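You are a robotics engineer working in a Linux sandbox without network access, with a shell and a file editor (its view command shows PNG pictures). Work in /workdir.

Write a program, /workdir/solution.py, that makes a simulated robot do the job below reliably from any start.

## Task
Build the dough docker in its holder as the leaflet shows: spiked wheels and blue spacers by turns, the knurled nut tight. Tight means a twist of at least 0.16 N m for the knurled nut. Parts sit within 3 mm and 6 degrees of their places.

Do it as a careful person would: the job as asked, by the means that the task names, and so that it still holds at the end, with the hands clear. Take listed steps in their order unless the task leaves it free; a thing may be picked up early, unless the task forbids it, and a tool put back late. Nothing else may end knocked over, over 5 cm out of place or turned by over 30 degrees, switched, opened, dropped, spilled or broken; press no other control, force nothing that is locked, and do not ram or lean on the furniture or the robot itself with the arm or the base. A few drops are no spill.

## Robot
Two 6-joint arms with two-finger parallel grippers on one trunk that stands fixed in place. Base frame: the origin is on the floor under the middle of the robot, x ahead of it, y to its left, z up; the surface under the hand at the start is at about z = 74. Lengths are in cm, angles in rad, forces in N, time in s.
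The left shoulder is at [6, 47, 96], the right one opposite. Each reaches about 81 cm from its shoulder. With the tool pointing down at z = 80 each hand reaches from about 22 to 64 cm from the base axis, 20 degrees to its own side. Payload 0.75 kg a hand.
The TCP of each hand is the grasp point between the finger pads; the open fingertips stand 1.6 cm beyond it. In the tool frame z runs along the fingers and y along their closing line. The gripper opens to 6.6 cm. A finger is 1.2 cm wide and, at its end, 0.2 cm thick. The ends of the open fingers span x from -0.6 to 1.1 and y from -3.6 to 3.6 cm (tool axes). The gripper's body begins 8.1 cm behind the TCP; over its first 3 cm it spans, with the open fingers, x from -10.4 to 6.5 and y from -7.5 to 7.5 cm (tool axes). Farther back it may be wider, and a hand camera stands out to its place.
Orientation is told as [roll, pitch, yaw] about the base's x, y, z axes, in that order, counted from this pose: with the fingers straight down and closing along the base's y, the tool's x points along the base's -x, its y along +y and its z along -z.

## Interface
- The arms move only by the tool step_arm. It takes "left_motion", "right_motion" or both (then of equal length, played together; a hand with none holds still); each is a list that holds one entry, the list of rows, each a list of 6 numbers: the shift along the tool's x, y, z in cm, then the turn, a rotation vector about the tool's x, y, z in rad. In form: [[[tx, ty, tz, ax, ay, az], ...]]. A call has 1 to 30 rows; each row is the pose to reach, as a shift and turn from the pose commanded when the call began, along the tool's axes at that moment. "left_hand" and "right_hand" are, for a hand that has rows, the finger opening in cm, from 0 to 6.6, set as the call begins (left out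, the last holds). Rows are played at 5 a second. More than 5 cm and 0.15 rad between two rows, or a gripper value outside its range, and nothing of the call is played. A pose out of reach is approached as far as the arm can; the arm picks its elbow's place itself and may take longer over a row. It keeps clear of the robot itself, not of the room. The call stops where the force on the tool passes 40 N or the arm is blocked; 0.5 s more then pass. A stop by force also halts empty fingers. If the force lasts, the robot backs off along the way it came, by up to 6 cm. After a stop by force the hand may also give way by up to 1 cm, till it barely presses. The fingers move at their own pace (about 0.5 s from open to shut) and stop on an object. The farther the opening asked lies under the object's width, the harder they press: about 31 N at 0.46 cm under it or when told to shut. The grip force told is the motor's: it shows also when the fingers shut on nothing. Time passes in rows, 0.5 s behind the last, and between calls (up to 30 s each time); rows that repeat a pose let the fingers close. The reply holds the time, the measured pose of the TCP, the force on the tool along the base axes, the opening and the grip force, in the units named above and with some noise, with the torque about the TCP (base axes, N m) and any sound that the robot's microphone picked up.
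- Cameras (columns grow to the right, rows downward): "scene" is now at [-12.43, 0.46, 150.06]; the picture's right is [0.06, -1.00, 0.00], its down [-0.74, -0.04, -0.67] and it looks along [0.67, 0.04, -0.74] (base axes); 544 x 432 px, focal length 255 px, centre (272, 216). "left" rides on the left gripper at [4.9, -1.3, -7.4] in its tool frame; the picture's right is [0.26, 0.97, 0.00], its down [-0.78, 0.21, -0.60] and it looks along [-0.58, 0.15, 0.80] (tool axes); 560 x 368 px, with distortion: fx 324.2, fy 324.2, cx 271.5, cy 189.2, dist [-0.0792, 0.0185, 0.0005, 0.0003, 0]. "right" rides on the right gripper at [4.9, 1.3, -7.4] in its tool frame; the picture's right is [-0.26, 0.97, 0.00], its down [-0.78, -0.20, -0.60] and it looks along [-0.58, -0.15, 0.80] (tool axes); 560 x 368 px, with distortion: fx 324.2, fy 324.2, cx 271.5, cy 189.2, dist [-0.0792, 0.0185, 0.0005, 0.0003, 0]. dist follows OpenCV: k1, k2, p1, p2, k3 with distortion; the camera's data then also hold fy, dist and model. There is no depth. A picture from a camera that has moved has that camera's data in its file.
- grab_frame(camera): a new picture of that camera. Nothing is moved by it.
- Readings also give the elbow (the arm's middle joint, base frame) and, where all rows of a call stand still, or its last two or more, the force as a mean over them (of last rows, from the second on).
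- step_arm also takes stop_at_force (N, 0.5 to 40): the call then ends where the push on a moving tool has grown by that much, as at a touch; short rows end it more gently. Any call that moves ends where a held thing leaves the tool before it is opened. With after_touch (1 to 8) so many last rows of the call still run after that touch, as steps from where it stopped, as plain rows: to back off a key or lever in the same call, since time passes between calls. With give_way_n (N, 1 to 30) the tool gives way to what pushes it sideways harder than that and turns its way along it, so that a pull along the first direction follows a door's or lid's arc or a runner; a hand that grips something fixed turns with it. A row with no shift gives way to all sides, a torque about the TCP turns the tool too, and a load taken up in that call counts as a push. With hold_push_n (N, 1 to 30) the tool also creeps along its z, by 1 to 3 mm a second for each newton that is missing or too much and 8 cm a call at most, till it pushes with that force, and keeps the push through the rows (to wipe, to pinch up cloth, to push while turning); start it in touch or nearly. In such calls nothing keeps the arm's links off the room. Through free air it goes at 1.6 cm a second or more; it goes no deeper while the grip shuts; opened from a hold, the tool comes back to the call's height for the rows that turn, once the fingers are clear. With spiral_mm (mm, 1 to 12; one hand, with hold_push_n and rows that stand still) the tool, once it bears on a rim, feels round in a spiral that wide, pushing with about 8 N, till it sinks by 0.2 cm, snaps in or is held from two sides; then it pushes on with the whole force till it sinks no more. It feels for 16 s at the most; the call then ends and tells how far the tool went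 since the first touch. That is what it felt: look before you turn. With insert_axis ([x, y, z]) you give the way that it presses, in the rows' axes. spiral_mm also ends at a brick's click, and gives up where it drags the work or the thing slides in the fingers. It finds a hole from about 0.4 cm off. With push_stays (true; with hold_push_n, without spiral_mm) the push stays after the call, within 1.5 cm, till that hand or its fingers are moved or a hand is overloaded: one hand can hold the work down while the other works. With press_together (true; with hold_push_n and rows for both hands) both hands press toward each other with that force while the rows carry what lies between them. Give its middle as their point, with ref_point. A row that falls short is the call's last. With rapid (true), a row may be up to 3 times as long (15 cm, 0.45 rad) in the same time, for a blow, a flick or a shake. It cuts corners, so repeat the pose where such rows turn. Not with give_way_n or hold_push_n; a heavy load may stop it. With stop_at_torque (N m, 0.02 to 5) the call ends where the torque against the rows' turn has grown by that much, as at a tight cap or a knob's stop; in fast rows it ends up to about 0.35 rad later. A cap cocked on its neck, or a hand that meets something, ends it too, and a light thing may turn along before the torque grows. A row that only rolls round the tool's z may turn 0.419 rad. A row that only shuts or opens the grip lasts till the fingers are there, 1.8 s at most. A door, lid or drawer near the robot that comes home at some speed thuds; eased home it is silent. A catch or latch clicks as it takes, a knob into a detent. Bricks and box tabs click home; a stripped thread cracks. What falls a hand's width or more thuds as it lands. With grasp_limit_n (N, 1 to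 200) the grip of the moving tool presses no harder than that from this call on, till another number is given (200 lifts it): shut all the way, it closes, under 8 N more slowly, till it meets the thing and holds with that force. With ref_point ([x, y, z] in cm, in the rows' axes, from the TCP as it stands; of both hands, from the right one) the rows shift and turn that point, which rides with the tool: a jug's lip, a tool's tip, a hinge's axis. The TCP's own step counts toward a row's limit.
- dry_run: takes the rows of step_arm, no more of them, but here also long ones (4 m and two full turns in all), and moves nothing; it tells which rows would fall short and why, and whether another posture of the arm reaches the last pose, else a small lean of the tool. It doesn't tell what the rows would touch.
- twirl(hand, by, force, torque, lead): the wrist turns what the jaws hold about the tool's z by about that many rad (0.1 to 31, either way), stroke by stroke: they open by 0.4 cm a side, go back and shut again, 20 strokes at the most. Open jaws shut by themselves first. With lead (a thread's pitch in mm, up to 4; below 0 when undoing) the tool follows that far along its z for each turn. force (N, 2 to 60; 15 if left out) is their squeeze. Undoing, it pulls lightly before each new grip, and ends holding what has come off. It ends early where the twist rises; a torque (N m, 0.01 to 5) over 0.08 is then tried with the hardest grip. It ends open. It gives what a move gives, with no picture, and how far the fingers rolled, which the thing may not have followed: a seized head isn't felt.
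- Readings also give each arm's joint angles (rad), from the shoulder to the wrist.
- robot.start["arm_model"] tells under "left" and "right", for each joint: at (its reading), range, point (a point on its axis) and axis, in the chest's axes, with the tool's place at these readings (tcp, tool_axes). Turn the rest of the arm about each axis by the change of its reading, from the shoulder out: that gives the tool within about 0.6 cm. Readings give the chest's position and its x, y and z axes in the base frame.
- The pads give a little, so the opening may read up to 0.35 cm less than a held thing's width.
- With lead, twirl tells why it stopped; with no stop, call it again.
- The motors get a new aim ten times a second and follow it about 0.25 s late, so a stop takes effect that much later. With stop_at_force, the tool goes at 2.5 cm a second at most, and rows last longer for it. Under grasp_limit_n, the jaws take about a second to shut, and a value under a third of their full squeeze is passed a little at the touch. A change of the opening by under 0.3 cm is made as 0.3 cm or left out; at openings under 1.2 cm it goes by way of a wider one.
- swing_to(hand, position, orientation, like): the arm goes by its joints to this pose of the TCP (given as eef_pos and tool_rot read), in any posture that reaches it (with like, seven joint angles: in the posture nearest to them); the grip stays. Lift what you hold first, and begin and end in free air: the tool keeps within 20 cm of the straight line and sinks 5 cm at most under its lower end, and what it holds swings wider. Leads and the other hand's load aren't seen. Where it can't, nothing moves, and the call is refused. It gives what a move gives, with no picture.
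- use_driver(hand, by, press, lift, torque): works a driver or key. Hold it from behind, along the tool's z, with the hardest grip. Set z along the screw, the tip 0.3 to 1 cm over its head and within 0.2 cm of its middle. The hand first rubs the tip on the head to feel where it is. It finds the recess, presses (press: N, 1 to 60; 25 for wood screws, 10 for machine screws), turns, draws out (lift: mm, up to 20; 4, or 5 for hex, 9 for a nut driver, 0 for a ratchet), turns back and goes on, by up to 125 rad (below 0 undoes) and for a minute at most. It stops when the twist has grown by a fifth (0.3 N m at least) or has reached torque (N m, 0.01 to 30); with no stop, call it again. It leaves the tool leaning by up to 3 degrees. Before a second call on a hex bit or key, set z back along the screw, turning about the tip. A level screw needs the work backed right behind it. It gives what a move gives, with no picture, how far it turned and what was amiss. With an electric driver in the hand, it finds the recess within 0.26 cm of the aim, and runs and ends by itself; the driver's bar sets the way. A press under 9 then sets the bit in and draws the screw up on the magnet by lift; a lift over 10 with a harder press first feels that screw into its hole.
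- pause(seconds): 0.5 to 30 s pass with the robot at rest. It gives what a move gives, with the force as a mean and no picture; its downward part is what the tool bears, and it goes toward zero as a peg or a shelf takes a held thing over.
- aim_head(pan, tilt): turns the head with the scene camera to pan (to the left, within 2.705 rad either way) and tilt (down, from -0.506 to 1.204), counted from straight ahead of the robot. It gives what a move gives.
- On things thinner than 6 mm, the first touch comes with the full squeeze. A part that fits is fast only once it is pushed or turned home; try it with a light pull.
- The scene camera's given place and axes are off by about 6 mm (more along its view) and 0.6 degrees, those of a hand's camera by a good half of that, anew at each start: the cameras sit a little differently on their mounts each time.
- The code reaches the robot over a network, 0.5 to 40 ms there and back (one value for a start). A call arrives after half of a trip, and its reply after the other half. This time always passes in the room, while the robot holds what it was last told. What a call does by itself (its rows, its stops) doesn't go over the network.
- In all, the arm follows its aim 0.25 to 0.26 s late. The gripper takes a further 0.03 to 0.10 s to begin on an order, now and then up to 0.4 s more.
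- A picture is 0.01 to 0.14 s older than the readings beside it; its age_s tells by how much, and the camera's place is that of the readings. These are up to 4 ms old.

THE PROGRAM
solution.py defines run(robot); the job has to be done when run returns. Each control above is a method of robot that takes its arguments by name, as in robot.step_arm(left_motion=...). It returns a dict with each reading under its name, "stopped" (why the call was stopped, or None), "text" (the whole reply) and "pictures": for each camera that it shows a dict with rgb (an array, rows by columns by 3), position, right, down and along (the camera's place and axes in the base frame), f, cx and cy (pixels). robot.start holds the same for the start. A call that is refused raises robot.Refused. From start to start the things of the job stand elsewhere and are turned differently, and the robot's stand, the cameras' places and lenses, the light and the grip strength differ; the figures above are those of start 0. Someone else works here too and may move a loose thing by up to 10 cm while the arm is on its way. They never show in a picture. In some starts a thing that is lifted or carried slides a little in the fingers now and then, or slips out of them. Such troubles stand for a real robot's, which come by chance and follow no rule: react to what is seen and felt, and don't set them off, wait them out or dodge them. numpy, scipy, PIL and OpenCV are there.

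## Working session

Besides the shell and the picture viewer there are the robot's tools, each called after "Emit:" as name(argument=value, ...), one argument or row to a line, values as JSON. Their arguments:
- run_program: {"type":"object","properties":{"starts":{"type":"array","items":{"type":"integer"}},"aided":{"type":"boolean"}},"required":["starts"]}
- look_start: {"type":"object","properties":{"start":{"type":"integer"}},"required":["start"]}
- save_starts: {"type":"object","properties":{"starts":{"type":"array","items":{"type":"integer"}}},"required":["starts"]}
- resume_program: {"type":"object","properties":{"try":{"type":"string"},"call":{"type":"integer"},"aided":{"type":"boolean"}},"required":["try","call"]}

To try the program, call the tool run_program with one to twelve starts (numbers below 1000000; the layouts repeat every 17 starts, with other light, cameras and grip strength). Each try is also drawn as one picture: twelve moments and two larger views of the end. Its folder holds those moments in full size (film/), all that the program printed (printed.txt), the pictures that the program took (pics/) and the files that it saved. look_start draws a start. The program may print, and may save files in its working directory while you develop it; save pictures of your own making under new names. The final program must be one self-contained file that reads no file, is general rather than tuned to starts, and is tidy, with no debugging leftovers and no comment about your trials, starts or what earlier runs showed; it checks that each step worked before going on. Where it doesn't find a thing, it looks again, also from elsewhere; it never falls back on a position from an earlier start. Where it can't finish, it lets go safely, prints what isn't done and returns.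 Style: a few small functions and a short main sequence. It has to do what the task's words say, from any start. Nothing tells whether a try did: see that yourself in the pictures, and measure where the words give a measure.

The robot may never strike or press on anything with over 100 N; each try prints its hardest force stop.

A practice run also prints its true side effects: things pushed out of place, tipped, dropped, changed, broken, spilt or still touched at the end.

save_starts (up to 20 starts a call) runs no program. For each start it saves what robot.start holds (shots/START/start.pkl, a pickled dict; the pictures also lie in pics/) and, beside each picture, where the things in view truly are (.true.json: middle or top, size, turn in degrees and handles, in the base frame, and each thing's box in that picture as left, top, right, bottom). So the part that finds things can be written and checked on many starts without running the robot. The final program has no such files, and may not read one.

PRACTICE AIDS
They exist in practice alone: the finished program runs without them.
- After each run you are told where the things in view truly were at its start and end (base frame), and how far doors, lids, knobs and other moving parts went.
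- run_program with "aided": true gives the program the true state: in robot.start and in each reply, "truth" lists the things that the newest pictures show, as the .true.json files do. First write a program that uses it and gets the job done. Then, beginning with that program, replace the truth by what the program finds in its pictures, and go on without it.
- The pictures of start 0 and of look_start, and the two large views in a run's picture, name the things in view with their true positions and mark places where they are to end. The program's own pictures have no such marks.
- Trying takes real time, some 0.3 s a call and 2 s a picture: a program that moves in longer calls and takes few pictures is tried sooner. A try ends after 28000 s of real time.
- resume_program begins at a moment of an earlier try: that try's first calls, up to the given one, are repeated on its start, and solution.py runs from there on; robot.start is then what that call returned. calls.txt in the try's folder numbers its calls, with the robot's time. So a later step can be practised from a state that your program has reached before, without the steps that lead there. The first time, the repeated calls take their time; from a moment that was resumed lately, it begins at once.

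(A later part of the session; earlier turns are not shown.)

```bash
cd /workdir; cat src/g_survey.py src/h_pick.py src/i_holder.py src/j_tip.py
```

```text
# ---------------------------------------------------------------- getting to know the bench

def learn_mounts(bench):
    """Looks at each hand's fingers against the table, from its rest or from further in."""
    for arm in bench.arms:
        for inward in (0, 8, 16):
            bench.travel(arm, shift(y=-inward * arm.sign) @ arm.rest, OPEN)
            if bench.learn_mount(arm):
                break


def head_view(bench):
    for arm in bench.arms:
        bench.park(arm)
    picture = bench.robot.grab_frame(camera="scene")["pictures"]["scene"]
    return View(picture, camera_pose(picture))


def find_leaflet(bench, view):
    """Keeps the hands from the wide light patches in the far half of the table."""
    light = np.uint8(Overhead(view).light & (GRID[..., 0] > 45) & (abs(GRID[..., 1]) < 45))
    light = cv2.morphologyEx(light, cv2.MORPH_OPEN, disc(0.5))
    outlines = cv2.findContours(light, cv2.RETR_EXTERNAL, cv2.CHAIN_APPROX_SIMPLE)[0]
    free = np.ones_like(light)
    for outline in outlines:
        if cv2.contourArea(outline) * CELL ** 2 > 80:
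            cv2.fillConvexPoly(free, cv2.convexHull(outline), 0)
    outside, inside = (cv2.distanceTransform(side, cv2.DIST_L2, 5) * CELL for side in (free, 1 - free))
    bench.room = np.minimum(outside, 50) - inside


def locate_holder(bench):
    """Finds the holder with the head's camera, turning the head if need be; gives that view."""
    for pan, tilt in ((0, 0.9), (0.15, 1.0), (-0.15, 0.8), (0, 0.7)):
        view = head_view(bench)
        fit = bench.find_holder(view, [2, 2, 0.3, 0.01, 0.01, 0.1])
        if fit.support > 0.5:
            bench.holder_moved(upright((*fit.pose[:2, 3], TABLE), heading(fit.pose)))
            return view
        bench.robot.aim_head(pan=pan, tilt=tilt)
    raise Unfinished("the holder is not to be seen")


def calibrate(bench, arm, count):
    """Learns an arm's errors and the holder's place from some views of the holder, in unlike postures."""
    used, failed = [], 0
    while len(used) - failed < count:
        options = [option._replace(cost=option.cost + sum(3 * np.exp(-norm(arm.joints_for(option.poses[0]) - joints))
                                                          for joints in used))
                   for option in bench.viewpoints(arm, bench.holder.pose[:3, 3], 33)]
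        option = bench.choose(options)
        if option is None or failed == 5:
            raise Unfinished(f"the {arm.side} camera does not find the holder")
        bench.travel(arm, option.poses[0], OPEN)
        used.append(arm.joints)
        view = bench.look(arm)
        if bench.learn_from_holder(arm, view):
            bench.note(view)
        elif (failed := failed + 1) % 2 == 0:
            locate_holder(bench)


def search(bench):
    """Looks over the table, where it is least seen, till all the loose things are known; tells whether they are."""
    def complete():
        return not bench.loose() - Counter(thing.kind.name for thing in bench.things)

    area = (GRID[..., 0] > 18) & (GRID[..., 0] < 72) & (abs(GRID[..., 1]) < 52) & (bench.room > 1)
    area &= gap(footprint(bench.holder)[0], GRID) > 3
    for distance in (30, 26):
        while not complete():
            unseen = cv2.blur(np.float32(area & ~bench.seen), (61, 61)) * (area & ~bench.seen)
            unseen /= 1 + (GRID[..., 1] / 30) ** 2
            if unseen.max() < 0.02:
                break
            spot = GRID.reshape(-1, 2)[unseen.argmax()]
            view = bench.look_at(np.r_[spot, TABLE], distance)
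            if view:
                bench.note(view)
            bench.seen |= norm(GRID - spot, axis=2) < 6
        bench.seen[:] = False
    return complete()


def survey(bench):
    learn_mounts(bench)
    view = locate_holder(bench)
    find_leaflet(bench, view)
    bench.note(view)
    for arm in bench.arms:
        calibrate(bench, arm, 3)
    search(bench)


# ---------------------------------------------------------------- picking up and putting down

PAD_X, HOVER = 0.3, shift(z=-4.5)
LEANS = (0, 0.2, 0.45, 0.65, -0.3)
FAR_LEANS = (0, 0.3, -0.3, 0.6, -0.6, -0.75, -0.9)


def table_grip(point, yaw, lean, pad_x=PAD_X):
    """The tool pose whose pads lie over a point of the table, with the fingertips just clear of it."""
    height = 0.12 + 0.5 * abs(np.sin(lean)) + 0.55 * np.cos(lean)
    return tool(point + (0, 0, height), yaw, lean) @ shift(-pad_x, 0, -1.1)


def part_grips(thing, ways):
    """The grips on a round part for some (cost, arm, lean); on a wheel each finger lies between two spikes."""
    yaws = heading(thing.pose) + (YAWS[1::2] if thing.kind is WHEEL else YAWS)
    return [Option(cost, arm, [grip @ HOVER, grip], 2 * thing.kind.radius)
            for cost, arm, lean in ways for yaw in yaws for grip in [table_grip(thing.pose[:3, 3], yaw, lean)]]


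def withdraw(arm, width):
    """Lets go and backs out along the fingers."""
    arm.let_go(wide(width))
    arm.slide(arm.pose @ HOVER)


def shut_on(arm, width, **options):
    """Shuts the fingers; unless they meet that width, the hand backs out again."""
    arm.grip(0, **options)
    if not width - 0.55 < arm.opening < width + 0.2:
        withdraw(arm, width)
        raise Unfinished("the fingers did not get hold")


def take(arm, grip, width):
    for short in (2.8, 1.6):
        arm.slide(grip @ shift(z=-short), wide(width))
    arm.land(grip)
    shut_on(arm, width)


def measure(bench, arm, thing):
    """Looks at a thing from close by and gives it as it lies now."""
    view = bench.look(arm)
    bench.note(view)
    near = [(norm(other.pose[:2, 3] - thing.pose[:2, 3]), other) for other in bench.things
            if other.kind.name == thing.kind.name]
    distance, found = min(near, key=lambda entry: entry[0], default=(np.inf, None))
    if distance < 3:
        fit = view.seek(found.kind.solids, found.pose, [0.6, 0.6, 0.4, 0.005, 0.005, 0.1], 1.0, (8, 5, 3, 2))
        if fit.support > (0.65 if found.kind.radius else 0.45):
            found.pose = fit.pose
            return found
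        bench.things.remove(found)
    raise Unfinished(f"the {thing.kind.name} is not where it was")


def easiest(bench, things, grips):
    """Of some things, the one that has the best of all grips(thing), or None."""
    found = [(option.cost, thing) for thing in things if (option := bench.choose(grips(thing), but=[thing]))]
    return min(found, key=lambda entry: entry[0], default=(0, None))[1]


def pick(bench, thing, grips):
    """Takes a thing up by the best of grips(thing), each a pose to look from and one to grip at; gives the arm."""
    for _ in range(3):
        option = thing and bench.choose(grips(thing), but=[thing])
        if option is None:
            break
        arm = option.arm
        bench.travel(arm, option.poses[0], OPEN)
        thing = measure(bench, arm, thing)
        option = bench.choose([one for one in grips(thing) if one.arm is arm and arm.miss(one.poses[0]) < 2.5], [thing])
        if option:
            take(arm, option.poses[1], option.width)
            bench.things.remove(thing)
            pose = inverse(arm.pose) @ thing.pose
            arm.held = Thing(thing.kind, pose) if thing.kind.radius else Thing(FRAME, pose @ thing.kind.lying)
            arm.slide(lifted(arm.pose, 5))
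            return arm
    raise Unfinished("found no way to grip the next thing")


def put_down(bench, arm, toward, avoid=()):
    """Lays what a hand holds on a free spot of the table, well in reach of the arm toward."""
    kind, held = arm.held.kind, arm.held.pose
    spots = GRID[::12, ::12].reshape(-1, 2)
    obstacles = bench.obstacles() + [footprint(thing)[0] for thing in avoid]
    room = np.min([gap(obstacle, spots) for obstacle in obstacles] + [bench.room[cell(spots)] - 4], axis=0)
    free = np.minimum(room, bench.inside(spots)) > (kind.radius or 8) + 3
    costs = 0.3 * np.maximum(norm(spots - toward.shoulder[:2], axis=1) - 52, 0) + 0.05 * norm(spots - arm.pose[:2, 3], axis=1)
    costs += 0.5 * np.maximum(29 - spots[:, 0], 0)
    rests = [np.eye(4)] if kind.radius else [frame.lying for frame in LYING_FRAMES] + [shift(-8, 0, -FOOT)]
    poses = [(cost, upright((*spot, TABLE), yaw) @ rest @ inverse(held))
             for cost, spot in zip(costs[free], spots[free]) for yaw in YAWS[::2] for rest in rests]
    option = bench.choose([Option(cost, arm, [lifted(pose, 5), lifted(pose, 2)]) for cost, pose in poses if pose[2, 2] < -0.6])
    if option is None:
        raise Unfinished(f"no free spot for the {kind.name}")
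    bench.travel(arm, option.poses[0])
    arm.land(lifted(option.poses[0], -4.9))
    place = arm.pose @ held
    withdraw(arm, arm.opening)
    bench.things += [Thing(kind, upright((*place[:2, 3], TABLE), heading(place)))] * bool(kind.radius)


def move_part(bench, things, toward=None, avoid=()):
    """Carries one of some round parts to a better spot, with whichever hand can."""
    def grips(thing):
        return part_grips(thing, [(abs(lean), arm, lean) for arm in bench.arms if not arm.held for lean in FAR_LEANS])

    arm = pick(bench, easiest(bench, things, grips), grips)
    put_down(bench, arm, toward or arm, avoid)


# ---------------------------------------------------------------- bringing the holder in reach

# The tool's poses, in the frame's axes, for holding the axle's top with the closing line along the handle.
# They lean such that the hand's camera sees the frame's foot.
TOP_GRIPS = [tool((0, 0, -2.3), yaw, 0.2) @ shift(-PAD_X, 0, -0.3) for yaw in (np.pi / 2, -np.pi / 2)]


def straight_down(arm, point, roll=0.0):
    """The tool pose that points down at a point with the last joint at roll."""
    way = point - arm.shoulder
    pose = tool(point, np.arctan2(way[1], way[0]) + np.pi)
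    return pose @ turn(z=roll - arm.joints_for(pose)[5])


def suits(bench, taker, holder, spare):
    """Whether, with the holder there, one arm can set the frame in and either arm can turn the nut."""
    seat = holder @ SEAT
    return (any(arm.reaches(straight_down(arm, seat[:3, 3] + (0, 0, 1.8)), spare) for arm in bench.arms)
            and any(taker.reaches(seat @ grip, spare) and taker.reaches(lifted(seat @ grip, 4.5), spare)
                    for grip in TOP_GRIPS))


def trail(holder, way, length):
    """The holder on its way when it is pulled by its ring: it swings round as a trailer of some length does."""
    count, poses = int(norm(way) / 2) + 1, [holder @ SOCKET]
    for _ in range(count):
        front = poses[-1][:3, 3] + way / count
        tail = apply(poses[-1], (length, 0, 0)) - front
        poses.append(upright(front, np.arctan2(tail[1], tail[0])))
    return [Thing(HOLDER, pose @ inverse(SOCKET)) for pose in poses[1:]]


def plan_pull(bench, taker):
    """The least troublesome pull that makes the holder suit: its way, its sweep, and the things in that."""
    plans, socket = [], (bench.holder.pose @ SOCKET)[:3, 3]
    for way in block(range(-30, 11, 2), range(-24, 25, 2), [0]):
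        trails = [trail(bench.holder.pose, way, length) for length in (16, 40)]
        if all(suits(bench, taker, holders[-1].pose, 1.8) for holders in trails):
            sweep = sum(trails, [])
            corners = np.vstack([apply(holder.pose, PLATE) for holder in sweep])
            margin = min(bench.room[cell(corners)].min(), bench.inside(corners).min(), gap(ROBOT_BASE, corners).min() - 3)
            blockers = [thing for thing in bench.things if overlaps(thing, sweep, 0.7)]
            shoulders = np.array([arm.shoulder[:2] for arm in bench.arms if norm(socket + way - arm.shoulder) < 69])
            relays = sum(norm(shoulders - thing.pose[:2, 3], axis=1).min() > 66 for thing in bench.things if thing.kind.radius)
            cost = norm(way) + 5 * relays + sum(6 if thing.kind.radius else 40 for thing in blockers) + 20 * max(0, 2 - margin)
            plans.append((cost, way, sweep, blockers))
    if not plans:
        raise Unfinished("the holder cannot be brought in reach")
    return min(plans, key=lambda plan: plan[0])[1:]


def ring_grips(bench, way):
    """Ways to take the holder by its ring and pull it, best along the closing line."""
    point = (bench.holder.pose @ SOCKET)[:3, 3] + (0, 0, 1.3)
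    grips = [(abs(lean) + 2 * abs(np.cos(yaw - np.arctan2(way[1], way[0]))), table_grip(point, yaw, lean))
             for yaw in YAWS for lean in FAR_LEANS]
    return [Option(cost, arm, [grip @ shift(z=-9), grip, shift(*way) @ grip], 2 * RING_RADIUS)
            for cost, grip in grips for arm in bench.free_arms(point)]


def pull(bench, way):
    """Pulls the holder some way by its ring, taking some weight off it, and finds it again."""
    option = bench.choose(ring_grips(bench, way), but=[bench.holder])
    if option is None:
        raise Unfinished("no way to grip the holder")
    arm, (hover, grip, _) = option.arm, option.poses
    bench.travel(arm, hover, OPEN)
    fit = bench.look(arm).seek(HOLDER.solids, bench.holder.pose, [0.6, 0.6, 0.4, 0.01, 0.01, 0.03], 1.0)
    if fit.support < 0.55:
        raise Unfinished("the holder is not where it was")
    grip = shift(*(fit.pose @ SOCKET - bench.holder.pose @ SOCKET)[:3, 3]) @ grip
    take(arm, grip, option.width)
    start, gone, lead = lifted(arm.pose, 2), 0 * way, 2 * way / norm(way)
    for _ in range(3):
        poses = line(shift(*gone) @ start, shift(*way + lead) @ start, 0.7)
        free = arm.follow([arm.joints_for(pose) for pose in poses], free=False)
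        gone = (arm.pose - start)[:3, 3] * (1, 1, 0)
        if not free or norm(way - gone) < 1:
            break
        lead += (way - gone) / max(1, norm(way - gone) / 2)
    arm.slide(shift(*gone) @ lifted(start, -2), free=False)
    withdraw(arm, option.width)
    bench.holder_moved(trail(bench.holder.pose, gone, 20)[-1].pose)
    calibrate(bench, arm, 1)


def bring_holder(bench, taker):
    """Pulls the holder to where the arms can do their work, first clearing its way."""
    for _ in range(12):
        if suits(bench, taker, bench.holder.pose, 1.25):
            return
        way, sweep, blockers = plan_pull(bench, taker)
        if any(thing.kind.radius for thing in blockers):
            move_part(bench, [thing for thing in blockers if thing.kind.radius], avoid=sweep)
        else:
            pull(bench, way / np.ceil(norm(way) / 10))
    raise Unfinished("the holder did not come in reach")


# ---------------------------------------------------------------- finding the axle's tip

def beside(arm, pose, tip):
    """Two poses, turned as a given one, in which the camera sees the tip on either side of the fingers."""
    seen = apply(inverse(pose), tip)
    return [arm.eased(pose @ shift(*seen - (1.8, side * arm.sign, 5.6)), tip) for side in (4.7, -4.4)]


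def tip_scores(view, tip):
    """How much each pixel looks like the axle's end: an even grey disc with a darker or greener rim."""
    def around(points):
        steps = view.project(tip + points) - view.project(tip)
        return np.array([cv2.warpAffine(view.colour, np.c_[np.eye(2), -step], view.hidden.shape[::-1]) for step in steps])

    face, rim = around(np.r_[ring(0.2, 0, 16), ring(0.08, 0, 4)]), around(ring(0.37, -0.05, 16))
    rise = rim - face[:16]
    edge = np.clip(np.maximum(-8 * rise[..., 0], 30 * rise[..., 1]), 0, 1).mean(0)
    tint = np.maximum(abs(face.mean(0)[..., 1:]) - (0.08, 0.2), 0).sum(-1)
    return np.float32(edge - 6 * face[..., 0].std(0) - 4 * tint) * (view.hidden == 0)


def find_tip(views, guess, reach):
    """The point near a guess at which all the views best show the axle's end, and how well they do."""
    scores = [tip_scores(view, guess) for view in views]
    for half, count in ((reach, int(30 * reach)), (0.1, 11)):
        points = guess + block(*[np.linspace(-half, half, count)] * 3).reshape(count, -1, 3)
        found = np.mean([sample(score, view.project(points)) for score, view in zip(scores, views)], axis=0)
        guess = points.reshape(-1, 3)[found.argmax()]
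    return guess, found.max()


def sight_tip(bench, arm, poses, guess, reach):
    """Looks at the tip from two poses beside it; gives its place and the last view."""
    bench.travel(arm, poses[0])
    views = [bench.look(arm)]
    arm.slide(poses[1], pitch=3)
    views.append(bench.look(arm))
    tip, score = find_tip(views, guess, reach)
    if score < 0.55:
        raise Unfinished("the axle's tip is not where it should be")
    return tip, views[1]
```

```bash
cd /workdir; cat src/k_frame.py src/l_thread.py src/m_nut.py src/n_main.py; cat dev/harness.py dev/all.py tools/build.py
```

```text
# ---------------------------------------------------------------- the frame

HANDLE_WIDTH, AXLE_WIDTH = 2.6, 1.0


def handle_grips(thing, arm):
    """Ways to take the lying frame by the near end of its handle."""
    frame = thing.pose @ thing.kind.lying
    point = np.r_[apply(frame, (9.9, 0, HANDLE_Z))[:2], thing.pose[2, 3]]
    grips = [(abs(lean) + flip, table_grip(point, heading(frame) + flip * np.pi, lean))
             for lean in (-0.7, -0.5, -0.25, 0, 0.25, 0.5) for flip in (0, 1)]
    return [Option(cost, arm, [grip @ shift(z=-9), grip], HANDLE_WIDTH) for cost, grip in grips]


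def hold_out(bench, giver, grips):
    """Turns the frame upright where the other hand can take it by one of the grips."""
    taker, options = bench.other(giver), []
    for point in block((34, 41), (-9, 0, 9), (TABLE + 24, TABLE + 29)):
        for yaw in YAWS:
            for tilt in (0, -0.4, 0.4):
                frame = upright(point, yaw) @ turn(x=tilt)
                pose = frame @ inverse(giver.held.pose)
                if giver.reaches(pose) and any(
                        all(taker.reaches(stop, 1.5) for stop in [frame @ grip] + beside(taker, frame @ grip, point))
                        for grip in grips):
                    options.append(Option(abs(tilt), giver, [pose, pose @ HOVER @ HOVER]))
    option = bench.choose(options)
    if option is None:
        raise Unfinished("no place to hand the frame over")
    bench.travel(giver, option.poses[0])


def top_grips(bench, arm):
    """The grips on the axle's top by which an arm can set the frame in the holder."""
    return [grip for grip in TOP_GRIPS
            if bench.choose([Option(0, arm, [bench.seat @ grip, lifted(bench.seat @ grip, 4.5)], AXLE_WIDTH)])]


def take_top(bench, arm, frame, but):
    """Takes the upright frame by the top of its axle."""
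    option = bench.choose([Option(0, arm, beside(arm, frame @ grip, frame[:3, 3]) + [frame @ grip], AXLE_WIDTH)
                           for grip in top_grips(bench, arm)], but)
    if option is None:
        raise Unfinished("no way to take the frame by its axle")
    tip, _ = sight_tip(bench, arm, option.poses, frame[:3, 3], 2.2)
    error = shift(*tip - frame[:3, 3])
    arm.slide(error @ option.poses[2] @ HOVER)
    take(arm, error @ option.poses[2], AXLE_WIDTH)
    arm.held = Thing(FRAME, inverse(arm.pose) @ error @ frame)


def hand_over(bench, giver):
    taker = bench.other(giver)
    hold_out(bench, giver, top_grips(bench, taker))
    take_top(bench, taker, giver.pose @ giver.held.pose, [giver.held])
    withdraw(giver, OPEN)
    giver.slide(giver.pose @ HOVER)


def sight_frame(bench, arm, guess):
    """The poses of the frame and of its seat, from one picture by the hand that is over the axle."""
    view, pads = bench.look(arm), shift(z=-2.3)
    frame = best_of(view.fit(FRAME_FROM_ABOVE, guess @ pads @ turn(x=tilt) @ turn(z=yaw) @ inverse(pads),
                             [0.12, 0.25, 0.4, 0.05, 0.02, 0.1], (12, 8, 5, 3, 2))
                    for tilt in (0, -0.08, 0.08, -0.16, 0.16) for yaw in (0, -0.15, 0.15, -0.3, 0.3))
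    view.hide(FRAME.solids, frame.pose, 2)
    holder = view.seek(HOLDER.solids, bench.holder.pose, [0.5] * 3 + [0.01, 0.01, 0.02], 0.8)
    if frame.support < 0.55 or holder.support < 0.6:
        raise Unfinished("the frame is not to be seen over the holder")
    socket = apply(holder.pose @ SOCKET, (0, 0, RING_TOP))
    return frame.pose, upright(socket, heading(holder.pose)) @ shift(z=-RING_TOP) @ inverse(SOCKET) @ SEAT


def misfit(frame, seat):
    """How far the frame's foot is beside and over its place, and by how much the frame is turned."""
    step = step_between(seat @ shift(z=FOOT), frame @ shift(z=FOOT))
    return norm(step[:2]), step[2], norm(step[3:])


def insert(bench, arm):
    """Steers the frame's foot over the socket and lowers it, till the camera shows it inside."""
    def at(height):
        return lifted(seat, height) @ inverse(arm.held.pose)

    seat = bench.seat
    bench.travel(arm, at(4.5))
    for _ in range(40):
        frame, seat = sight_frame(bench, arm, arm.pose @ arm.held.pose)
        arm.held.pose = inverse(arm.pose) @ frame
        aside, high, turned = misfit(frame, seat)
        if aside < 0.3 and high < 0.8:
            return
        if aside > 0.5 or turned > 0.04:
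            arm.slide(at(3.5), free=high > 1.8)
        elif aside > 0.1 or not 1.6 < high < 2.4:
            arm.slide(at(2), free=high > 1.8)
        elif arm.sink(at(0.7)) < 0.45:
            arm.sink(at(0.1))
    arm.slide(at(4.5))
    raise Unfinished("the frame's foot did not go into the socket")


def set_frame(bench):
    holding = next((arm for arm in bench.arms if arm.held), None)
    if holding:
        giver = holding if holding.opening > 1.5 * AXLE_WIDTH else bench.other(holding)
    elif bench.lying(FRAME):
        giver = bench.free_arms(bench.lying(FRAME)[0].pose[:3, 3])[0]
    else:
        raise Unfinished("the frame is not to be seen")
    taker = bench.other(giver)
    bring_holder(bench, taker)
    if not holding:
        pick(bench, next(iter(bench.lying(FRAME)), None), lambda thing: handle_grips(thing, giver))
    if giver.held:
        hand_over(bench, giver)
    insert(bench, taker)
    withdraw(taker, AXLE_WIDTH)
    aside, high, _ = misfit(*sight_frame(bench, taker, bench.seat))
    if aside > 0.3 or high > 0.8:
        raise Unfinished("the frame does not sit in the holder")
    bench.built.append(FRAME)


# ---------------------------------------------------------------- wheels and spacers

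def over_axle(bench, arm, held):
    """The best way to hold a part level at the axle: two poses beside the tip, then on it and down the axle."""
    tip = bench.seat[:3, 3]
    poses = [upright(tip, yaw) @ inverse(held) for yaw in YAWS]
    return bench.choose([Option(0, arm, beside(arm, pose, tip) + [pose, lifted(pose, -5)]) for pose in poses], [bench.holder])


def fetch(bench, kind):
    """Has a hand hold a part of this kind such that it can put it on the axle; gives that arm."""
    def grips(thing):
        return part_grips(thing, ways)

    for arm in bench.arms:
        if arm.held:
            return arm
    ways = [(onward.cost + 2 * abs(lean - (0 if kind is NUT else 0.4)), arm, lean) for arm in bench.arms for lean in LEANS
            if (onward := over_axle(bench, arm, inverse(table_grip(np.zeros(3), 0, lean))))]
    if not ways:
        raise Unfinished("no arm reaches the axle")
    if not easiest(bench, bench.lying(kind), grips):
        move_part(bench, bench.lying(kind), min(ways, key=lambda way: way[0])[1])
    return pick(bench, easiest(bench, bench.lying(kind), grips), grips)


def bring_over(bench, arm):
    """Brings the held part just over the tip; gives the poses beside it, and the one that sets the part on it."""
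    option = over_axle(bench, arm, arm.held.pose)
    if option is None:
        raise Unfinished(f"no way to hold the {arm.held.kind.name} over the axle")
    tip, view = sight_tip(bench, arm, option.poses, bench.seat[:3, 3], 1.5)
    fit = view.seek(arm.held.kind.solids, arm.pose @ arm.held.pose, [0.3] * 3 + [0.03, 0.03, 0.1], 0.4, (16, 10, 6, 3, 2))
    if fit.support < 0.55:
        raise Unfinished(f"the {arm.held.kind.name} is not to be seen in the hand")
    arm.held.pose = inverse(arm.pose) @ fit.pose
    goal = shift(*tip - (option.poses[2] @ arm.held.pose)[:3, 3]) @ option.poses[2]
    for height in (1.7, 1.1, 0.6):
        arm.slide(lifted(goal, height), pitch=2.5)
    return option.poses[:2], goal


def tops_stack(bench, view, kind, height):
    """Whether a view shows blue on top of the stack for a spacer, and none for a wheel."""
    pixels = view.project(apply(bench.seat, ring(0.8, height)))
    blue = np.mean(sample(view.colour, pixels[None])[0, :, 2] > 0.4)
    return (blue > 0.25) == (kind is SPACER)


def thread_part(bench):
    """Guides the next part down the axle, lets it drop the rest of the way, and sees that it lies on top."""
    kind = ORDER[len(bench.built)]
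    top = COLLAR + sum(part.thickness for part in bench.built)
    arm = fetch(bench, kind)
    looks, goal = bring_over(bench, arm)
    for depth in (1, 2.5, min(5, -top - 0.5)):
        if arm.sink(lifted(goal, -depth)) > 0.6:
            arm.slide(lifted(goal, 3))
            raise Unfinished(f"the {kind.name} did not slide onto the axle")
    arm.let_go(wide(2 * kind.radius))
    arm.slide(lifted(goal, 2.5))
    arm.slide(looks[1], OPEN, pitch=3)
    if not tops_stack(bench, bench.look(arm), kind, top + kind.thickness) and search(bench):
        raise Unfinished(f"the {kind.name} is not on the axle")
    bench.built.append(kind)


# ---------------------------------------------------------------- the nut

NUT_WIDTH, STROKE = 2 * NUT.radius, 2.85
NUT_GRIP = shift(z=2.1)  # the TCP over the nut's foot, with the fingertips clear of the top wheel
TIGHT = 0.19  # N m over the twist of the freely running nut


def seat_nut(bench):
    """Feels the nut onto the tip, where it stays without the hand."""
    arm = fetch(bench, NUT)
    _, goal = bring_over(bench, arm)
    arm.play([arm.aim] * 3, hold_push_n=8, spiral_mm=4, insert_axis=(-arm.aim[2, :3]).tolist())
    if not 0.25 < goal[2, 3] - arm.pose[2, 3] < 1.1:
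        arm.slide(lifted(goal, 3))
        raise Unfinished("the nut did not go onto the tip")
    arm.let_go(wide(NUT_WIDTH))
    arm.slide(lifted(arm.pose, 4))
    bench.built.append(NUT)


def sight_nut(bench, arm, guess, reach):
    fit = bench.look(arm).seek(NUT.solids, shift(*guess), [0.4] * 3 + [0.01, 0.01, 0.1], reach, (16, 10, 6, 3, 2))
    if fit.support < 0.55:
        arm.slide(lifted(arm.pose, 4))
        raise Unfinished("the nut is not to be seen on the axle")
    return fit.pose[:3, 3]


def grip_nut(bench, arm, nut, roll):
    """Turns the open hand to roll, finds the nut between the fingers and grips it; gives its place."""
    arm.roll(roll, wide(NUT_WIDTH))
    nut = sight_nut(bench, arm, nut, 0.5)
    arm.settle(straight_down(arm, nut + NUT_GRIP[:3, 3], roll), 0.2, 3)
    shut_on(arm, NUT_WIDTH, grasp_limit_n=25)
    return nut


def twist_home(arm, running):
    """Twists the gripped nut slowly till the readings show it tight, or it has turned too far for that."""
    twists = []
    for _ in range(24):
        arm.play([arm.aim @ turn(z=0.025)] * 2)
        twists.append(arm.twist - running)
        if sum(twist > TIGHT for twist in twists) >= 3:
            return True
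    return False


def tighten(bench):
    """Screws the nut down stroke by stroke till it is stopped, then twists it tight."""
    nut = bench.seat[:3, 3] + (0, 0, -0.5)
    option = bench.choose([Option(0, arm, [arm.eased(straight_down(arm, nut + (0, 0, height), roll), nut)
                                           for height in (5, 2) for roll in np.linspace(-2.5, 2.5, 9)], NUT_WIDTH)
                           for arm in bench.arms], [bench.holder])
    if option is None:
        raise Unfinished("no arm can turn the nut")
    arm, runs = option.arm, []
    bench.travel(arm, option.poses[0], wide(NUT_WIDTH))
    nut = sight_nut(bench, arm, nut, 1.0)
    arm.slide(straight_down(arm, nut + NUT_GRIP[:3, 3], -2.5))
    for stroke in range(14):
        nut = grip_nut(bench, arm, nut, -STROKE)
        if arm.roll(STROKE, stop_at_torque=0.15, **({"hold_push_n": 4} if stroke == 0 else {})):
            runs.append(arm.twist)
        else:
            arm.grip(wide(NUT_WIDTH))
            nut = grip_nut(bench, arm, nut, -1)
            if twist_home(arm, np.median(runs or 0.06)):
                withdraw(arm, NUT_WIDTH)
                return
        arm.grip(wide(NUT_WIDTH))
    withdraw(arm, NUT_WIDTH)
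    raise Unfinished("the nut did not get tight")


# ---------------------------------------------------------------- the job

def recover(bench, setbacks):
    """Looks over the bench again; after every second setback a held part is laid down, to be gripped anew."""
    bench.whim = bench.chance.normal(0, 0.3 * (setbacks - 1), 6)
    if bench.holder:
        bench.note(locate_holder(bench))
        calibrate(bench, bench.free_arms(bench.holder.pose[:3, 3])[0], 1)
        for arm in bench.arms:
            if arm.held and arm.opening > 1.5 * AXLE_WIDTH and setbacks % 2 == 0:
                put_down(bench, arm, arm)
        search(bench)


def attempt(bench, step):
    for setbacks in range(7):
        try:
            if setbacks:
                recover(bench, setbacks)
            step(bench)
            bench.whim = np.zeros(6)
            return
        except (Unfinished, bench.robot.Refused) as trouble:
            print("Setback:", trouble)
    raise Unfinished


def clear_hands(bench):
    for arm in bench.arms:
        with suppress(Unfinished, bench.robot.Refused):
            if arm.held:
                put_down(bench, arm, arm)
        with suppress(Unfinished, bench.robot.Refused):
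            bench.park(arm)


STEPS = [("find the things", survey), ("set the frame in the holder", set_frame),
         *[(f"put on {kind.name} {number // 2 + 1}", thread_part) for number, kind in enumerate(STACK)],
         ("put on the nut", seat_nut), ("tighten the nut", tighten)]


def run(robot):
    bench = Bench(robot)
    for number, (_, step) in enumerate(STEPS):
        try:
            attempt(bench, step)
        except Unfinished:
            print("Not done:", "; ".join(name for name, _ in STEPS[number:]))
            break
    else:
        print("The dough docker is built and its nut is tight.")
    clear_hands(bench)

# ================================================================ development harness
import pickle, io, base64, time, traceback, zlib, sys
np.set_printoptions(precision=2,suppress=True,linewidth=170)
LOG=[]; DEV=dict(n=0,truth=[],clock=0,bench=None)
class Proxy:
    def __init__(s,robot): s.robot=robot; s.start=robot.start; s.Refused=robot.Refused; DEV['truth']=robot.start.get('truth',[])
    def __getattr__(s,name):
        f=getattr(s.robot,name)
        def call(**k):
            r=f(**k); DEV['n']+=1; DEV['clock']=r.get('clock',DEV['clock']); DEV['reply']=r; DEV['truth']=r.get('truth',DEV['truth'])
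            for p in r.get('pictures',{}).values(): p['n']=DEV['n']; p['cam']=k.get('camera')
            LOG.append(('call',DEV['n'],name,k,{a:b for a,b in r.items() if a!='pictures'}))
            if r.get('stopped') or 'out of reach' in r['text'] or 'sound' in r['text'].lower(): say('  !!',name,r.get('stopped'),[l[:160] for l in r['text'].split('\n') if 'reach' in l or 'sound' in l.lower()])
            return r
        return call
def say(*a): print(f"[{DEV['n']} {DEV['clock']:.0f}s]",*a)
def true(name,near=None):
    T=[t for t in DEV['truth'] if name in t['name']]
    if near is not None: T.sort(key=lambda t:norm(np.array(t['centre'][:2])-np.array(near)[:2]))
    return T
def brief(t): return t['name'].split()[-1],t['centre'],t['yaw'],t['tilt']
_fit=View.fit
def fit_logged(s,solids,guess,spread,*a,**k):
    f=_fit(s,solids,guess,spread,*a,**k)
    LOG.append(('fit',s.picture.get('n'),s.picture.get('cam'),s.pose.copy(),zlib.compress(s.hidden.tobytes()),[tuple(x) for x in solids],guess,f.pose,f.support,next(n for n in (sys._getframe(k).f_code.co_name for k in (1,2,3,4,5,6)) if n not in ('seek','<listcomp>','<genexpr>','best_of'))))
    return f
View.fit=fit_logged
_look=Arm.look
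def look_logged(s):
    v=_look(s); LOG.append(('look',v.picture['n'],s.side,s.joints.copy(),s.opening,v.pose.copy(),s.pose,{k:x for k,x in v.picture.items() if k!='rgb'},DEV['truth'])); return v
Arm.look=look_logged
def _shared(): return dict(HOLDER=HOLDER,WHEEL=WHEEL,SPACER=SPACER,NUT=NUT,F0=LYING_FRAMES[0],F1=LYING_FRAMES[1],FRAME=FRAME)
def freeze(o):
    if isinstance(o,Proxy): return ('@','robot')
    for k,v in _shared().items():
        if o is v: return ('@',k)
    if isinstance(o,tuple) and hasattr(o,'_fields'): return ('@nt',type(o).__name__,[freeze(x) for x in o])
    if isinstance(o,Arm): return ('@',o.side)
    if isinstance(o,Thing): return ('@nt','Thing',[freeze(o.kind),o.pose])
    if isinstance(o,list): return [freeze(x) for x in o]
    return o
def thaw(o,env):
    if isinstance(o,tuple) and len(o) and isinstance(o[0],str) and o[0]=='@': return env[o[1]]
    if isinstance(o,tuple) and len(o) and isinstance(o[0],str) and o[0]=='@nt': return globals()[o[1]](*[thaw(x,env) for x in o[2]])
    if isinstance(o,list): return [thaw(x,env) for x in o]
    return o
def mark(b,label,**extra):
    fz=lambda d:{k:freeze(v) for k,v in d.items() if k!='reply'}
    open(f"cp_{DEV['n']}.bin",'wb').write(zlib.compress(pickle.dumps((DEV['n'],fz(b.__dict__),fz(b.left.__dict__),fz(b.right.__dict__),fz(extra)))))
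    say('== mark',label)
def restore(robot,blob):
    n,B,L,R,extra=pickle.loads(zlib.decompress(blob)); DEV['n']=n
    b=Bench.__new__(Bench); env=dict(_shared(),robot=robot,left=Arm.__new__(Arm),right=Arm.__new__(Arm))
    for o,d in ((b,B),(env['left'],L),(env['right'],R)): o.__dict__.update({k:thaw(v,env) for k,v in d.items()})
    b.left.errors=b.state[:12]; b.right.errors=b.state[12:24]
    if robot is not None and 'left_eef_pos' in robot.start:
        for a in b.arms: a.read(robot.start)
    DEV.update({k:thaw(v,env) for k,v in extra.items()})
    return b
import functools
def trace(name,after=None,before=None,cls=None):
    f=getattr(cls,name) if cls else globals()[name]
    @functools.wraps(f)
    def g(*a,**k):
        if before: say(name,*before(*a,**k))
        r=f(*a,**k)
        if after:
            try: say(' ',name,*after(r,*a,**k))
            except Exception as e: say(' ',name,'trace error',repr(e))
        return r
    setattr(cls,name,g) if cls else globals().__setitem__(name,g)
def tr(name,near=None):
    T=true(name,near)
    if near is not None and len(near)>2: T.sort(key=lambda t:norm(np.array(t['centre'])-near))
    return brief(T[0])[1:] if T else None
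def force(arm): return DEV['reply'].get(arm.side+'_contact_force')
def hp(b): return b.holder.pose[:2,3],round(np.degrees(heading(b.holder.pose)),1),'true',tr('holder')
def sup(k=1):
    best={}
    for e in LOG[::-1]:
        if e[0]=='look': break
        if e[0]=='fit': best[len(e[5])]=max(best.get(len(e[5]),0),round(float(e[8]),2))
    return best
def lean(p): return round(float(np.arccos(-p[2,2])*np.sign(p[2,0])),2)
def traces():
    trace('calibrate',lambda r,b,a,n:(a.side,*hp(b)))
    trace('locate_holder',lambda r,b:hp(b))
    trace('learn_from_holder',lambda r,b,a,v:(r,sup()),cls=Bench)
    trace('search',lambda r,b:(r,dict(Counter(t.kind.name for t in b.things))))
    trace('measure',lambda r,b,a,t:(a.side,'lean',lean(a.pose),r.kind.name,r.pose[:3,3],'moved',round(norm(r.pose[:2,3]-t.pose[:2,3]),1),'true',tr(r.kind.name,r.pose[:2,3])))
    trace('shut_on',lambda r,a,w,**k:(w,a.opening,DEV['reply'][a.side+'_gripper_force']))
    trace('follow',lambda r,a,*x,**k:(r,a.pose[:3,3],force(a)),cls=Arm) if 0 else 0
    trace('land',lambda r,a,g:(round(r,2),(a.pose-g)[:3,3],force(a)),cls=Arm)
    trace('put_down',lambda r,b,*a:(b.things[-1].pose[:2,3],))
    trace('plan_pull',lambda r,b,t:(r[0],[(x.kind.name,x.pose[:2,3]) for x in r[2]]))
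    trace('pull',lambda r,b,w:hp(b),lambda b,w:(w,*hp(b)))
    trace('hand_over',lambda r,b,g:(lean(b.other(g).pose),apply(b.other(g).pose@b.other(g).held.pose,(9.1,0,-8)),tr('frame')))
    trace('find_tip',lambda r,v,g,h:(r[0],'off',r[0]-g,'score',round(float(r[1]),2)))
    trace('sight_frame',lambda r,b,w,g:(sup(),step_between(r[1]@shift(z=FOOT),r[0]@shift(z=FOOT))*(1,1,1,57.3,57.3,57.3),'lean',round(float(np.arccos(-(inverse(w.pose)@r[0])[2,2])),2),'seat',r[1][:3,3],tr('frame'),force(w)))
    trace('bring_over',lambda r,b,a:(a.side,lean(a.pose),sup(),a.held.pose[:3,3],tr(a.held.kind.name,(a.pose@a.held.pose)[:3,3]),tr('frame')))
    trace('tops_stack',lambda r,b,v,k,h:(r,round(float(np.mean(sample(v.colour,v.project(apply(b.seat,ring(0.8,h)))[None])[0,:,2]>0.4)),2),tr(k.name,apply(b.seat,(0,0,h-.6)))))
    trace('sight_nut',lambda r,b,a,g,h:(sup(),r,tr('nut'),tr('frame')))
    trace('twist_home',lambda r,a,run:(r,run,[e[4][a.side+'_torque'][2] for e in LOG[-26:] if e[0]=='call' and len(e[3].get(a.side+'_motion',[[]])[0])==2]))
    trace('roll',lambda r,a,x,*o,**k:(r,a.twist,a.pose[:3,3],force(a)),cls=Arm)
    def marked(name):
        f=globals()[name]
        def g(b,*a): r=f(b,*a); mark(b,name,step=1); return r
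        globals()[name]=g
    marked('bring_holder'); marked('hand_over')
    _sink=Arm.sink
    def sink(a,g):
        r=_sink(a,g)
        if sys._getframe(1).f_code.co_name!='land': say('    sink',round(r,2),(a.pose-g)[:3,3],force(a),tr('frame') if a.held and a.held.kind is FRAME else '')
        return r
    Arm.sink=sink
    _pr=print
    def pr(*a,**k):
        if a and a[0]=='Setback:':
            e=a[1]; say('SETBACK',e,'@','>'.join(f.name for f in traceback.extract_tb(e.__traceback__) if f.name!='g')); DEV['setbacks']=DEV.get('setbacks',0)+1
            if DEV['setbacks']>=DEV.get('limit',5): raise KeyError('too many setbacks')
        else: _pr(*a,**k)
    globals()['print']=pr
def steps(b,first=None,last=99):
    for k,(name,step) in list(enumerate(STEPS))[DEV.get('step',0) if first is None else first:last+1]:
        attempt(b,step); mark(b,name,step=k+1)
    clear_hands(b)
def run(robot):
    traces(); robot=Proxy(robot); t=time.time()
    try:
        b=restore(robot,base64.b64decode(CHECKPOINT)) if CHECKPOINT else Bench(robot)
        DEV['bench']=b; experiment(b)
    except Exception: traceback.print_exc(file=sys.stdout)
    say('end; real',round(time.time()-t),'cpu',round(time.process_time()))
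    pickle.dump(LOG,open('log.pkl','wb'))
def experiment(b): steps(b)
import sys,glob,base64
src=''.join(open(f).read() for f in sorted(glob.glob('/workdir/src/[a-y]_*.py')))
if len(sys.argv)>1:
    cp=base64.b64encode(open(sys.argv[2],'rb').read()).decode() if len(sys.argv)>2 else ''
    src+=open('/workdir/dev/harness.py').read()+f'\nCHECKPOINT={cp!r}\n'+open(f'/workdir/dev/{sys.argv[1]}.py').read()
compile(src,'solution.py','exec'); open('/workdir/solution.py','w').write(src); print('built',len(src.split('\n')),'lines')
```

```bash
cd /workdir; python3 tools/build.py all runs/033_start2/cp_187.bin; ls runs | tail -5
```

```text
built 1672 lines
032_start1
032_start10
032_start11
032_start2
033_start2
```

Emit:
resume_program(
  try="033_start2",
  call=187,
  aided=true,
)

```text
start 2: the program ran to its end; ended at 448 s after 102 calls; force stops 0; side effects: dk wheel2 is still touched; picture: runs/034_start2/film.png
truly, at the start (base frame, cm): docker holder middle [38.0, 1.0, 79.4], turned -90.0 degrees; docker frame middle [38.9, -25.7, 75.3], turned -72.0 degrees; spiked wheel middle [22.1, 18.2, 74.7], turned -170.0 degrees; spiked wheel middle [22.9, 39.4, 74.7], turned 151.0 degrees; spiked wheel middle [35.4, 20.7, 74.7], turned 63.0 degrees; spiked wheel middle [53.1, 35.1, 74.7], turned -101.0 degrees; spiked wheel middle [48.3, 15.5, 74.7], turned -60.0 degrees; leaflet middle [66.0, 4.4, 87.3], turned -98.0 degrees
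truly, at the end (base frame, cm): docker holder middle [38.0, 1.0, 79.4], turned -90.0 degrees; docker frame middle [38.2, -0.8, 83.8], turned -93.0 degrees; spiked wheel middle [22.1, 18.2, 74.7], turned -170.0 degrees; spiked wheel middle [22.9, 39.4, 74.7], turned 151.0 degrees; wheel spacer middle [26.4, 10.2, 74.5], turned -72.0 degrees; spiked wheel middle [33.5, 4.8, 94.9], turned -1.0 degrees; wheel spacer middle [24.6, -0.4, 74.5], turned 15.0 degrees; spiked wheel middle [32.1, 15.8, 74.7], turned -140.0 degrees; wheel spacer middle [23.5, 4.6, 74.5], turned -17.0 degrees; spiked wheel middle [48.3, 15.5, 74.7], turned -60.0 degrees; knurled nut middle [18.8, -4.6, 74.7], turned -10.0 degrees; leaflet middle [66.0, 4.4, 87.3], turned -98.0 degrees
e it should be @ attempt>thread_part>bring_over>sight_tip
[262 389s]   locate_holder [37.65  1.65] -90.1 true ([38.0, 1.0, 79.4], -90.0, 0)
[264 393s]   learn_from_holder False {12: 0.6}
[266 399s]   learn_from_holder False {12: 1.0}
[268 405s]   locate_holder [37.62  1.66] -88.2 true ([38.0, 1.0, 79.4], -90.0, 0)
[270 411s]   learn_from_holder False {12: 0.53}
[272 413s]   learn_from_holder True {12: 0.8}
[272 413s]   calibrate right [38.67  1.1 ] -89.7 true ([38.0, 1.0, 79.4], -90.0, 0)
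[275 427s]   land -0.01 [ 0.07 -0.11 -0.01] [-0.7, -0.1, 1.1]
[277 430s]   put_down [33.08 42.89]
[277 430s]   search True {'wheel': 5, 'spacer': 4, 'nut': 1}
[279 431s]   measure left lean 0.45 wheel [33.06 42.85 73.68] moved 0.1 true ([32.4, 42.6, 74.7], -90.0, 0)
[282 435s]   land -0.01 [-0.01  0.05 -0.01] [0.5, 0.1, 1.8]
[283 436s]   shut_on 5.6 5.36 33.0
[289 448s]   find_tip [38.63  9.42 90.2 ] off [ 0.    0.82 -1.  ] score 0.5
[289 448s] SETBACK the axle's tip is not where it should be @ attempt>thread_part>bring_over>sight_tip
Traceback (most recent call last):
  File "solution.py", line 1501, in attempt
    step(bench)
    ~~~~^^^^^^^
  File "solution.py", line 1394, in thread_part
    looks, goal = bring_over(bench, arm)
                  ~~~~~~~~~~^^^^^^^^^^^^
  File "solution.py", line 1600, in g
    r=f(*a,**k)
  File "solution.py", line 1371, in bring_over
    tip, view = sight_tip(bench, arm, option.poses, bench.seat[:3, 3], 1.5)
                ~~~~~~~~~^^^^^^^^^^^^^^^^^^^^^^^^^^^^^^^^^^^^^^^^^^^^^^^^^^
  File "solution.py", line 1212, in sight_tip
    raise Unfinished("the axle's tip is not where it should be")
<run_path>.Unfinished: the axle's tip is not where it should be

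During handling of the above exception, another exception occurred:

Traceback (most recent call last):
  File "solution.py", line 1665, in run
    DEV['bench']=b; experiment(b)
                    ~~~~~~~~~~^^^
  File "solution.py", line 1671, in experiment
    def experiment(b): steps(b)
                       ~~~~~^^^
  File "solution.py", line 1659, in steps
    attempt(b,step); mark(b,name,step=k+1)
    ~~~~~~~^^^^^^^^
  File "solution.py", line 1505, in attempt
    print("Setback:", trouble)
    ~~~~~^^^^^^^^^^^^^^^^^^^^^
  File "solution.py", line 1654, in pr
    if DEV['setbacks']>=DEV.get('limit',5): raise KeyError('too many setbacks')
                                            ^^^^^^^^^^^^^^^^^^^^^^^^^^^^^^^^^^^
KeyError: 'too many setbacks'
[289 448s] end; real 533 cpu 23
```

```bash
cd /workdir; grep -v "^ *File\|^    [a-z~^]" runs/034_start2/printed.txt | head -90
```

```text
[189 228s]   measure left lean 0.45 wheel [53.84 35.51 73.63] moved 0.2 true ([53.1, 35.1, 74.7], -101.0, 0)
[192 232s]   land 0.04 [ 0.02 -0.04  0.04] [-3.4, 1.0, 1.7]
[193 234s]   shut_on 5.6 5.33 33.1
[198 239s]   find_tip [39.14  8.74 89.75] off [-0.32 -0.07 -1.45] score 0.46
[198 239s] SETBACK the axle's tip is not where it should be @ attempt>thread_part>bring_over>sight_tip
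[200 244s]   locate_holder [37.65  1.65] -90.1 true ([38.0, 1.0, 79.4], -90.0, 0)
[202 250s]   learn_from_holder False {12: 0.61}
[205 260s]   learn_from_holder False {12: 1.0}
[207 265s]   locate_holder [37.55  1.57] -88.6 true ([38.0, 1.0, 79.4], -90.0, 0)
[209 268s]   learn_from_holder False {12: 0.57}
[211 274s]   learn_from_holder True {12: 0.94}
[211 274s]   calibrate right [38.71  1.15] -89.6 true ([38.0, 1.0, 79.4], -90.0, 0)
[211 274s]   search True {'wheel': 4, 'spacer': 4, 'nut': 1}
[213 284s]   !! step_arm stopped in row 19 (left hand): the held thing left the tool; the commanded pose is now the measured one []
[214 286s] SETBACK something slipped out of the left hand @ attempt>thread_part>bring_over>sight_tip>travel>follow>play
[216 290s]   locate_holder [37.65  1.62] -90.1 true ([38.0, 1.0, 79.4], -90.0, 0)
[218 296s]   learn_from_holder False {12: 0.65}
[220 299s]   learn_from_holder True {12: 0.93}
[220 299s]   calibrate left [38.73  1.27] -89.5 true ([38.0, 1.0, 79.4], -90.0, 0)
[240 346s]   search True {'wheel': 5, 'spacer': 4, 'nut': 1}
[242 350s]   measure left lean 0.45 wheel [35.49 22.01 73.82] moved 0.1 true ([34.8, 21.8, 74.7], 54.0, 0)
[245 354s]   land -0.05 [-0.06  0.13 -0.05] [-0.9, 0.5, 0.9]
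[246 355s]   shut_on 5.6 5.33 32.8
[251 361s]   find_tip [38.6   8.88 91.28] off [-0.06  0.11  0.08] score 0.53
[251 361s] SETBACK the axle's tip is not where it should be @ attempt>thread_part>bring_over>sight_tip
[253 367s]   locate_holder [37.65  1.64] -90.1 true ([38.0, 1.0, 79.4], -90.0, 0)
[255 373s]   learn_from_holder True {12: 0.89}
[255 373s]   calibrate right [38.65  1.05] -89.5 true ([38.0, 1.0, 79.4], -90.0, 0)
[255 373s]   search True {'wheel': 4, 'spacer': 4, 'nut': 1}
[260 385s]   find_tip [40.11  7.43 91.55] off [ 1.52 -1.12  0.35] score 0.46
[260 385s] SETBACK the axle's tip is not where it should be @ attempt>thread_part>bring_over>sight_tip
[262 389s]   locate_holder [37.65  1.65] -90.1 true ([38.0, 1.0, 79.4], -90.0, 0)
[264 393s]   learn_from_holder False {12: 0.6}
[266 399s]   learn_from_holder False {12: 1.0}
[268 405s]   locate_holder [37.62  1.66] -88.2 true ([38.0, 1.0, 79.4], -90.0, 0)
[270 411s]   learn_from_holder False {12: 0.53}
[272 413s]   learn_from_holder True {12: 0.8}
[272 413s]   calibrate right [38.67  1.1 ] -89.7 true ([38.0, 1.0, 79.4], -90.0, 0)
[275 427s]   land -0.01 [ 0.07 -0.11 -0.01] [-0.7, -0.1, 1.1]
[277 430s]   put_down [33.08 42.89]
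[277 430s]   search True {'wheel': 5, 'spacer': 4, 'nut': 1}
[279 431s]   measure left lean 0.45 wheel [33.06 42.85 73.68] moved 0.1 true ([32.4, 42.6, 74.7], -90.0, 0)
[282 435s]   land -0.01 [-0.01  0.05 -0.01] [0.5, 0.1, 1.8]
[283 436s]   shut_on 5.6 5.36 33.0
[289 448s]   find_tip [38.63  9.42 90.2 ] off [ 0.    0.82 -1.  ] score 0.5
[289 448s] SETBACK the axle's tip is not where it should be @ attempt>thread_part>bring_over>sight_tip
Traceback (most recent call last):
<run_path>.Unfinished: the axle's tip is not where it should be

During handling of the above exception, another exception occurred:

Traceback (most recent call last):
KeyError: 'too many setbacks'
[289 448s] end; real 533 cpu 23
```

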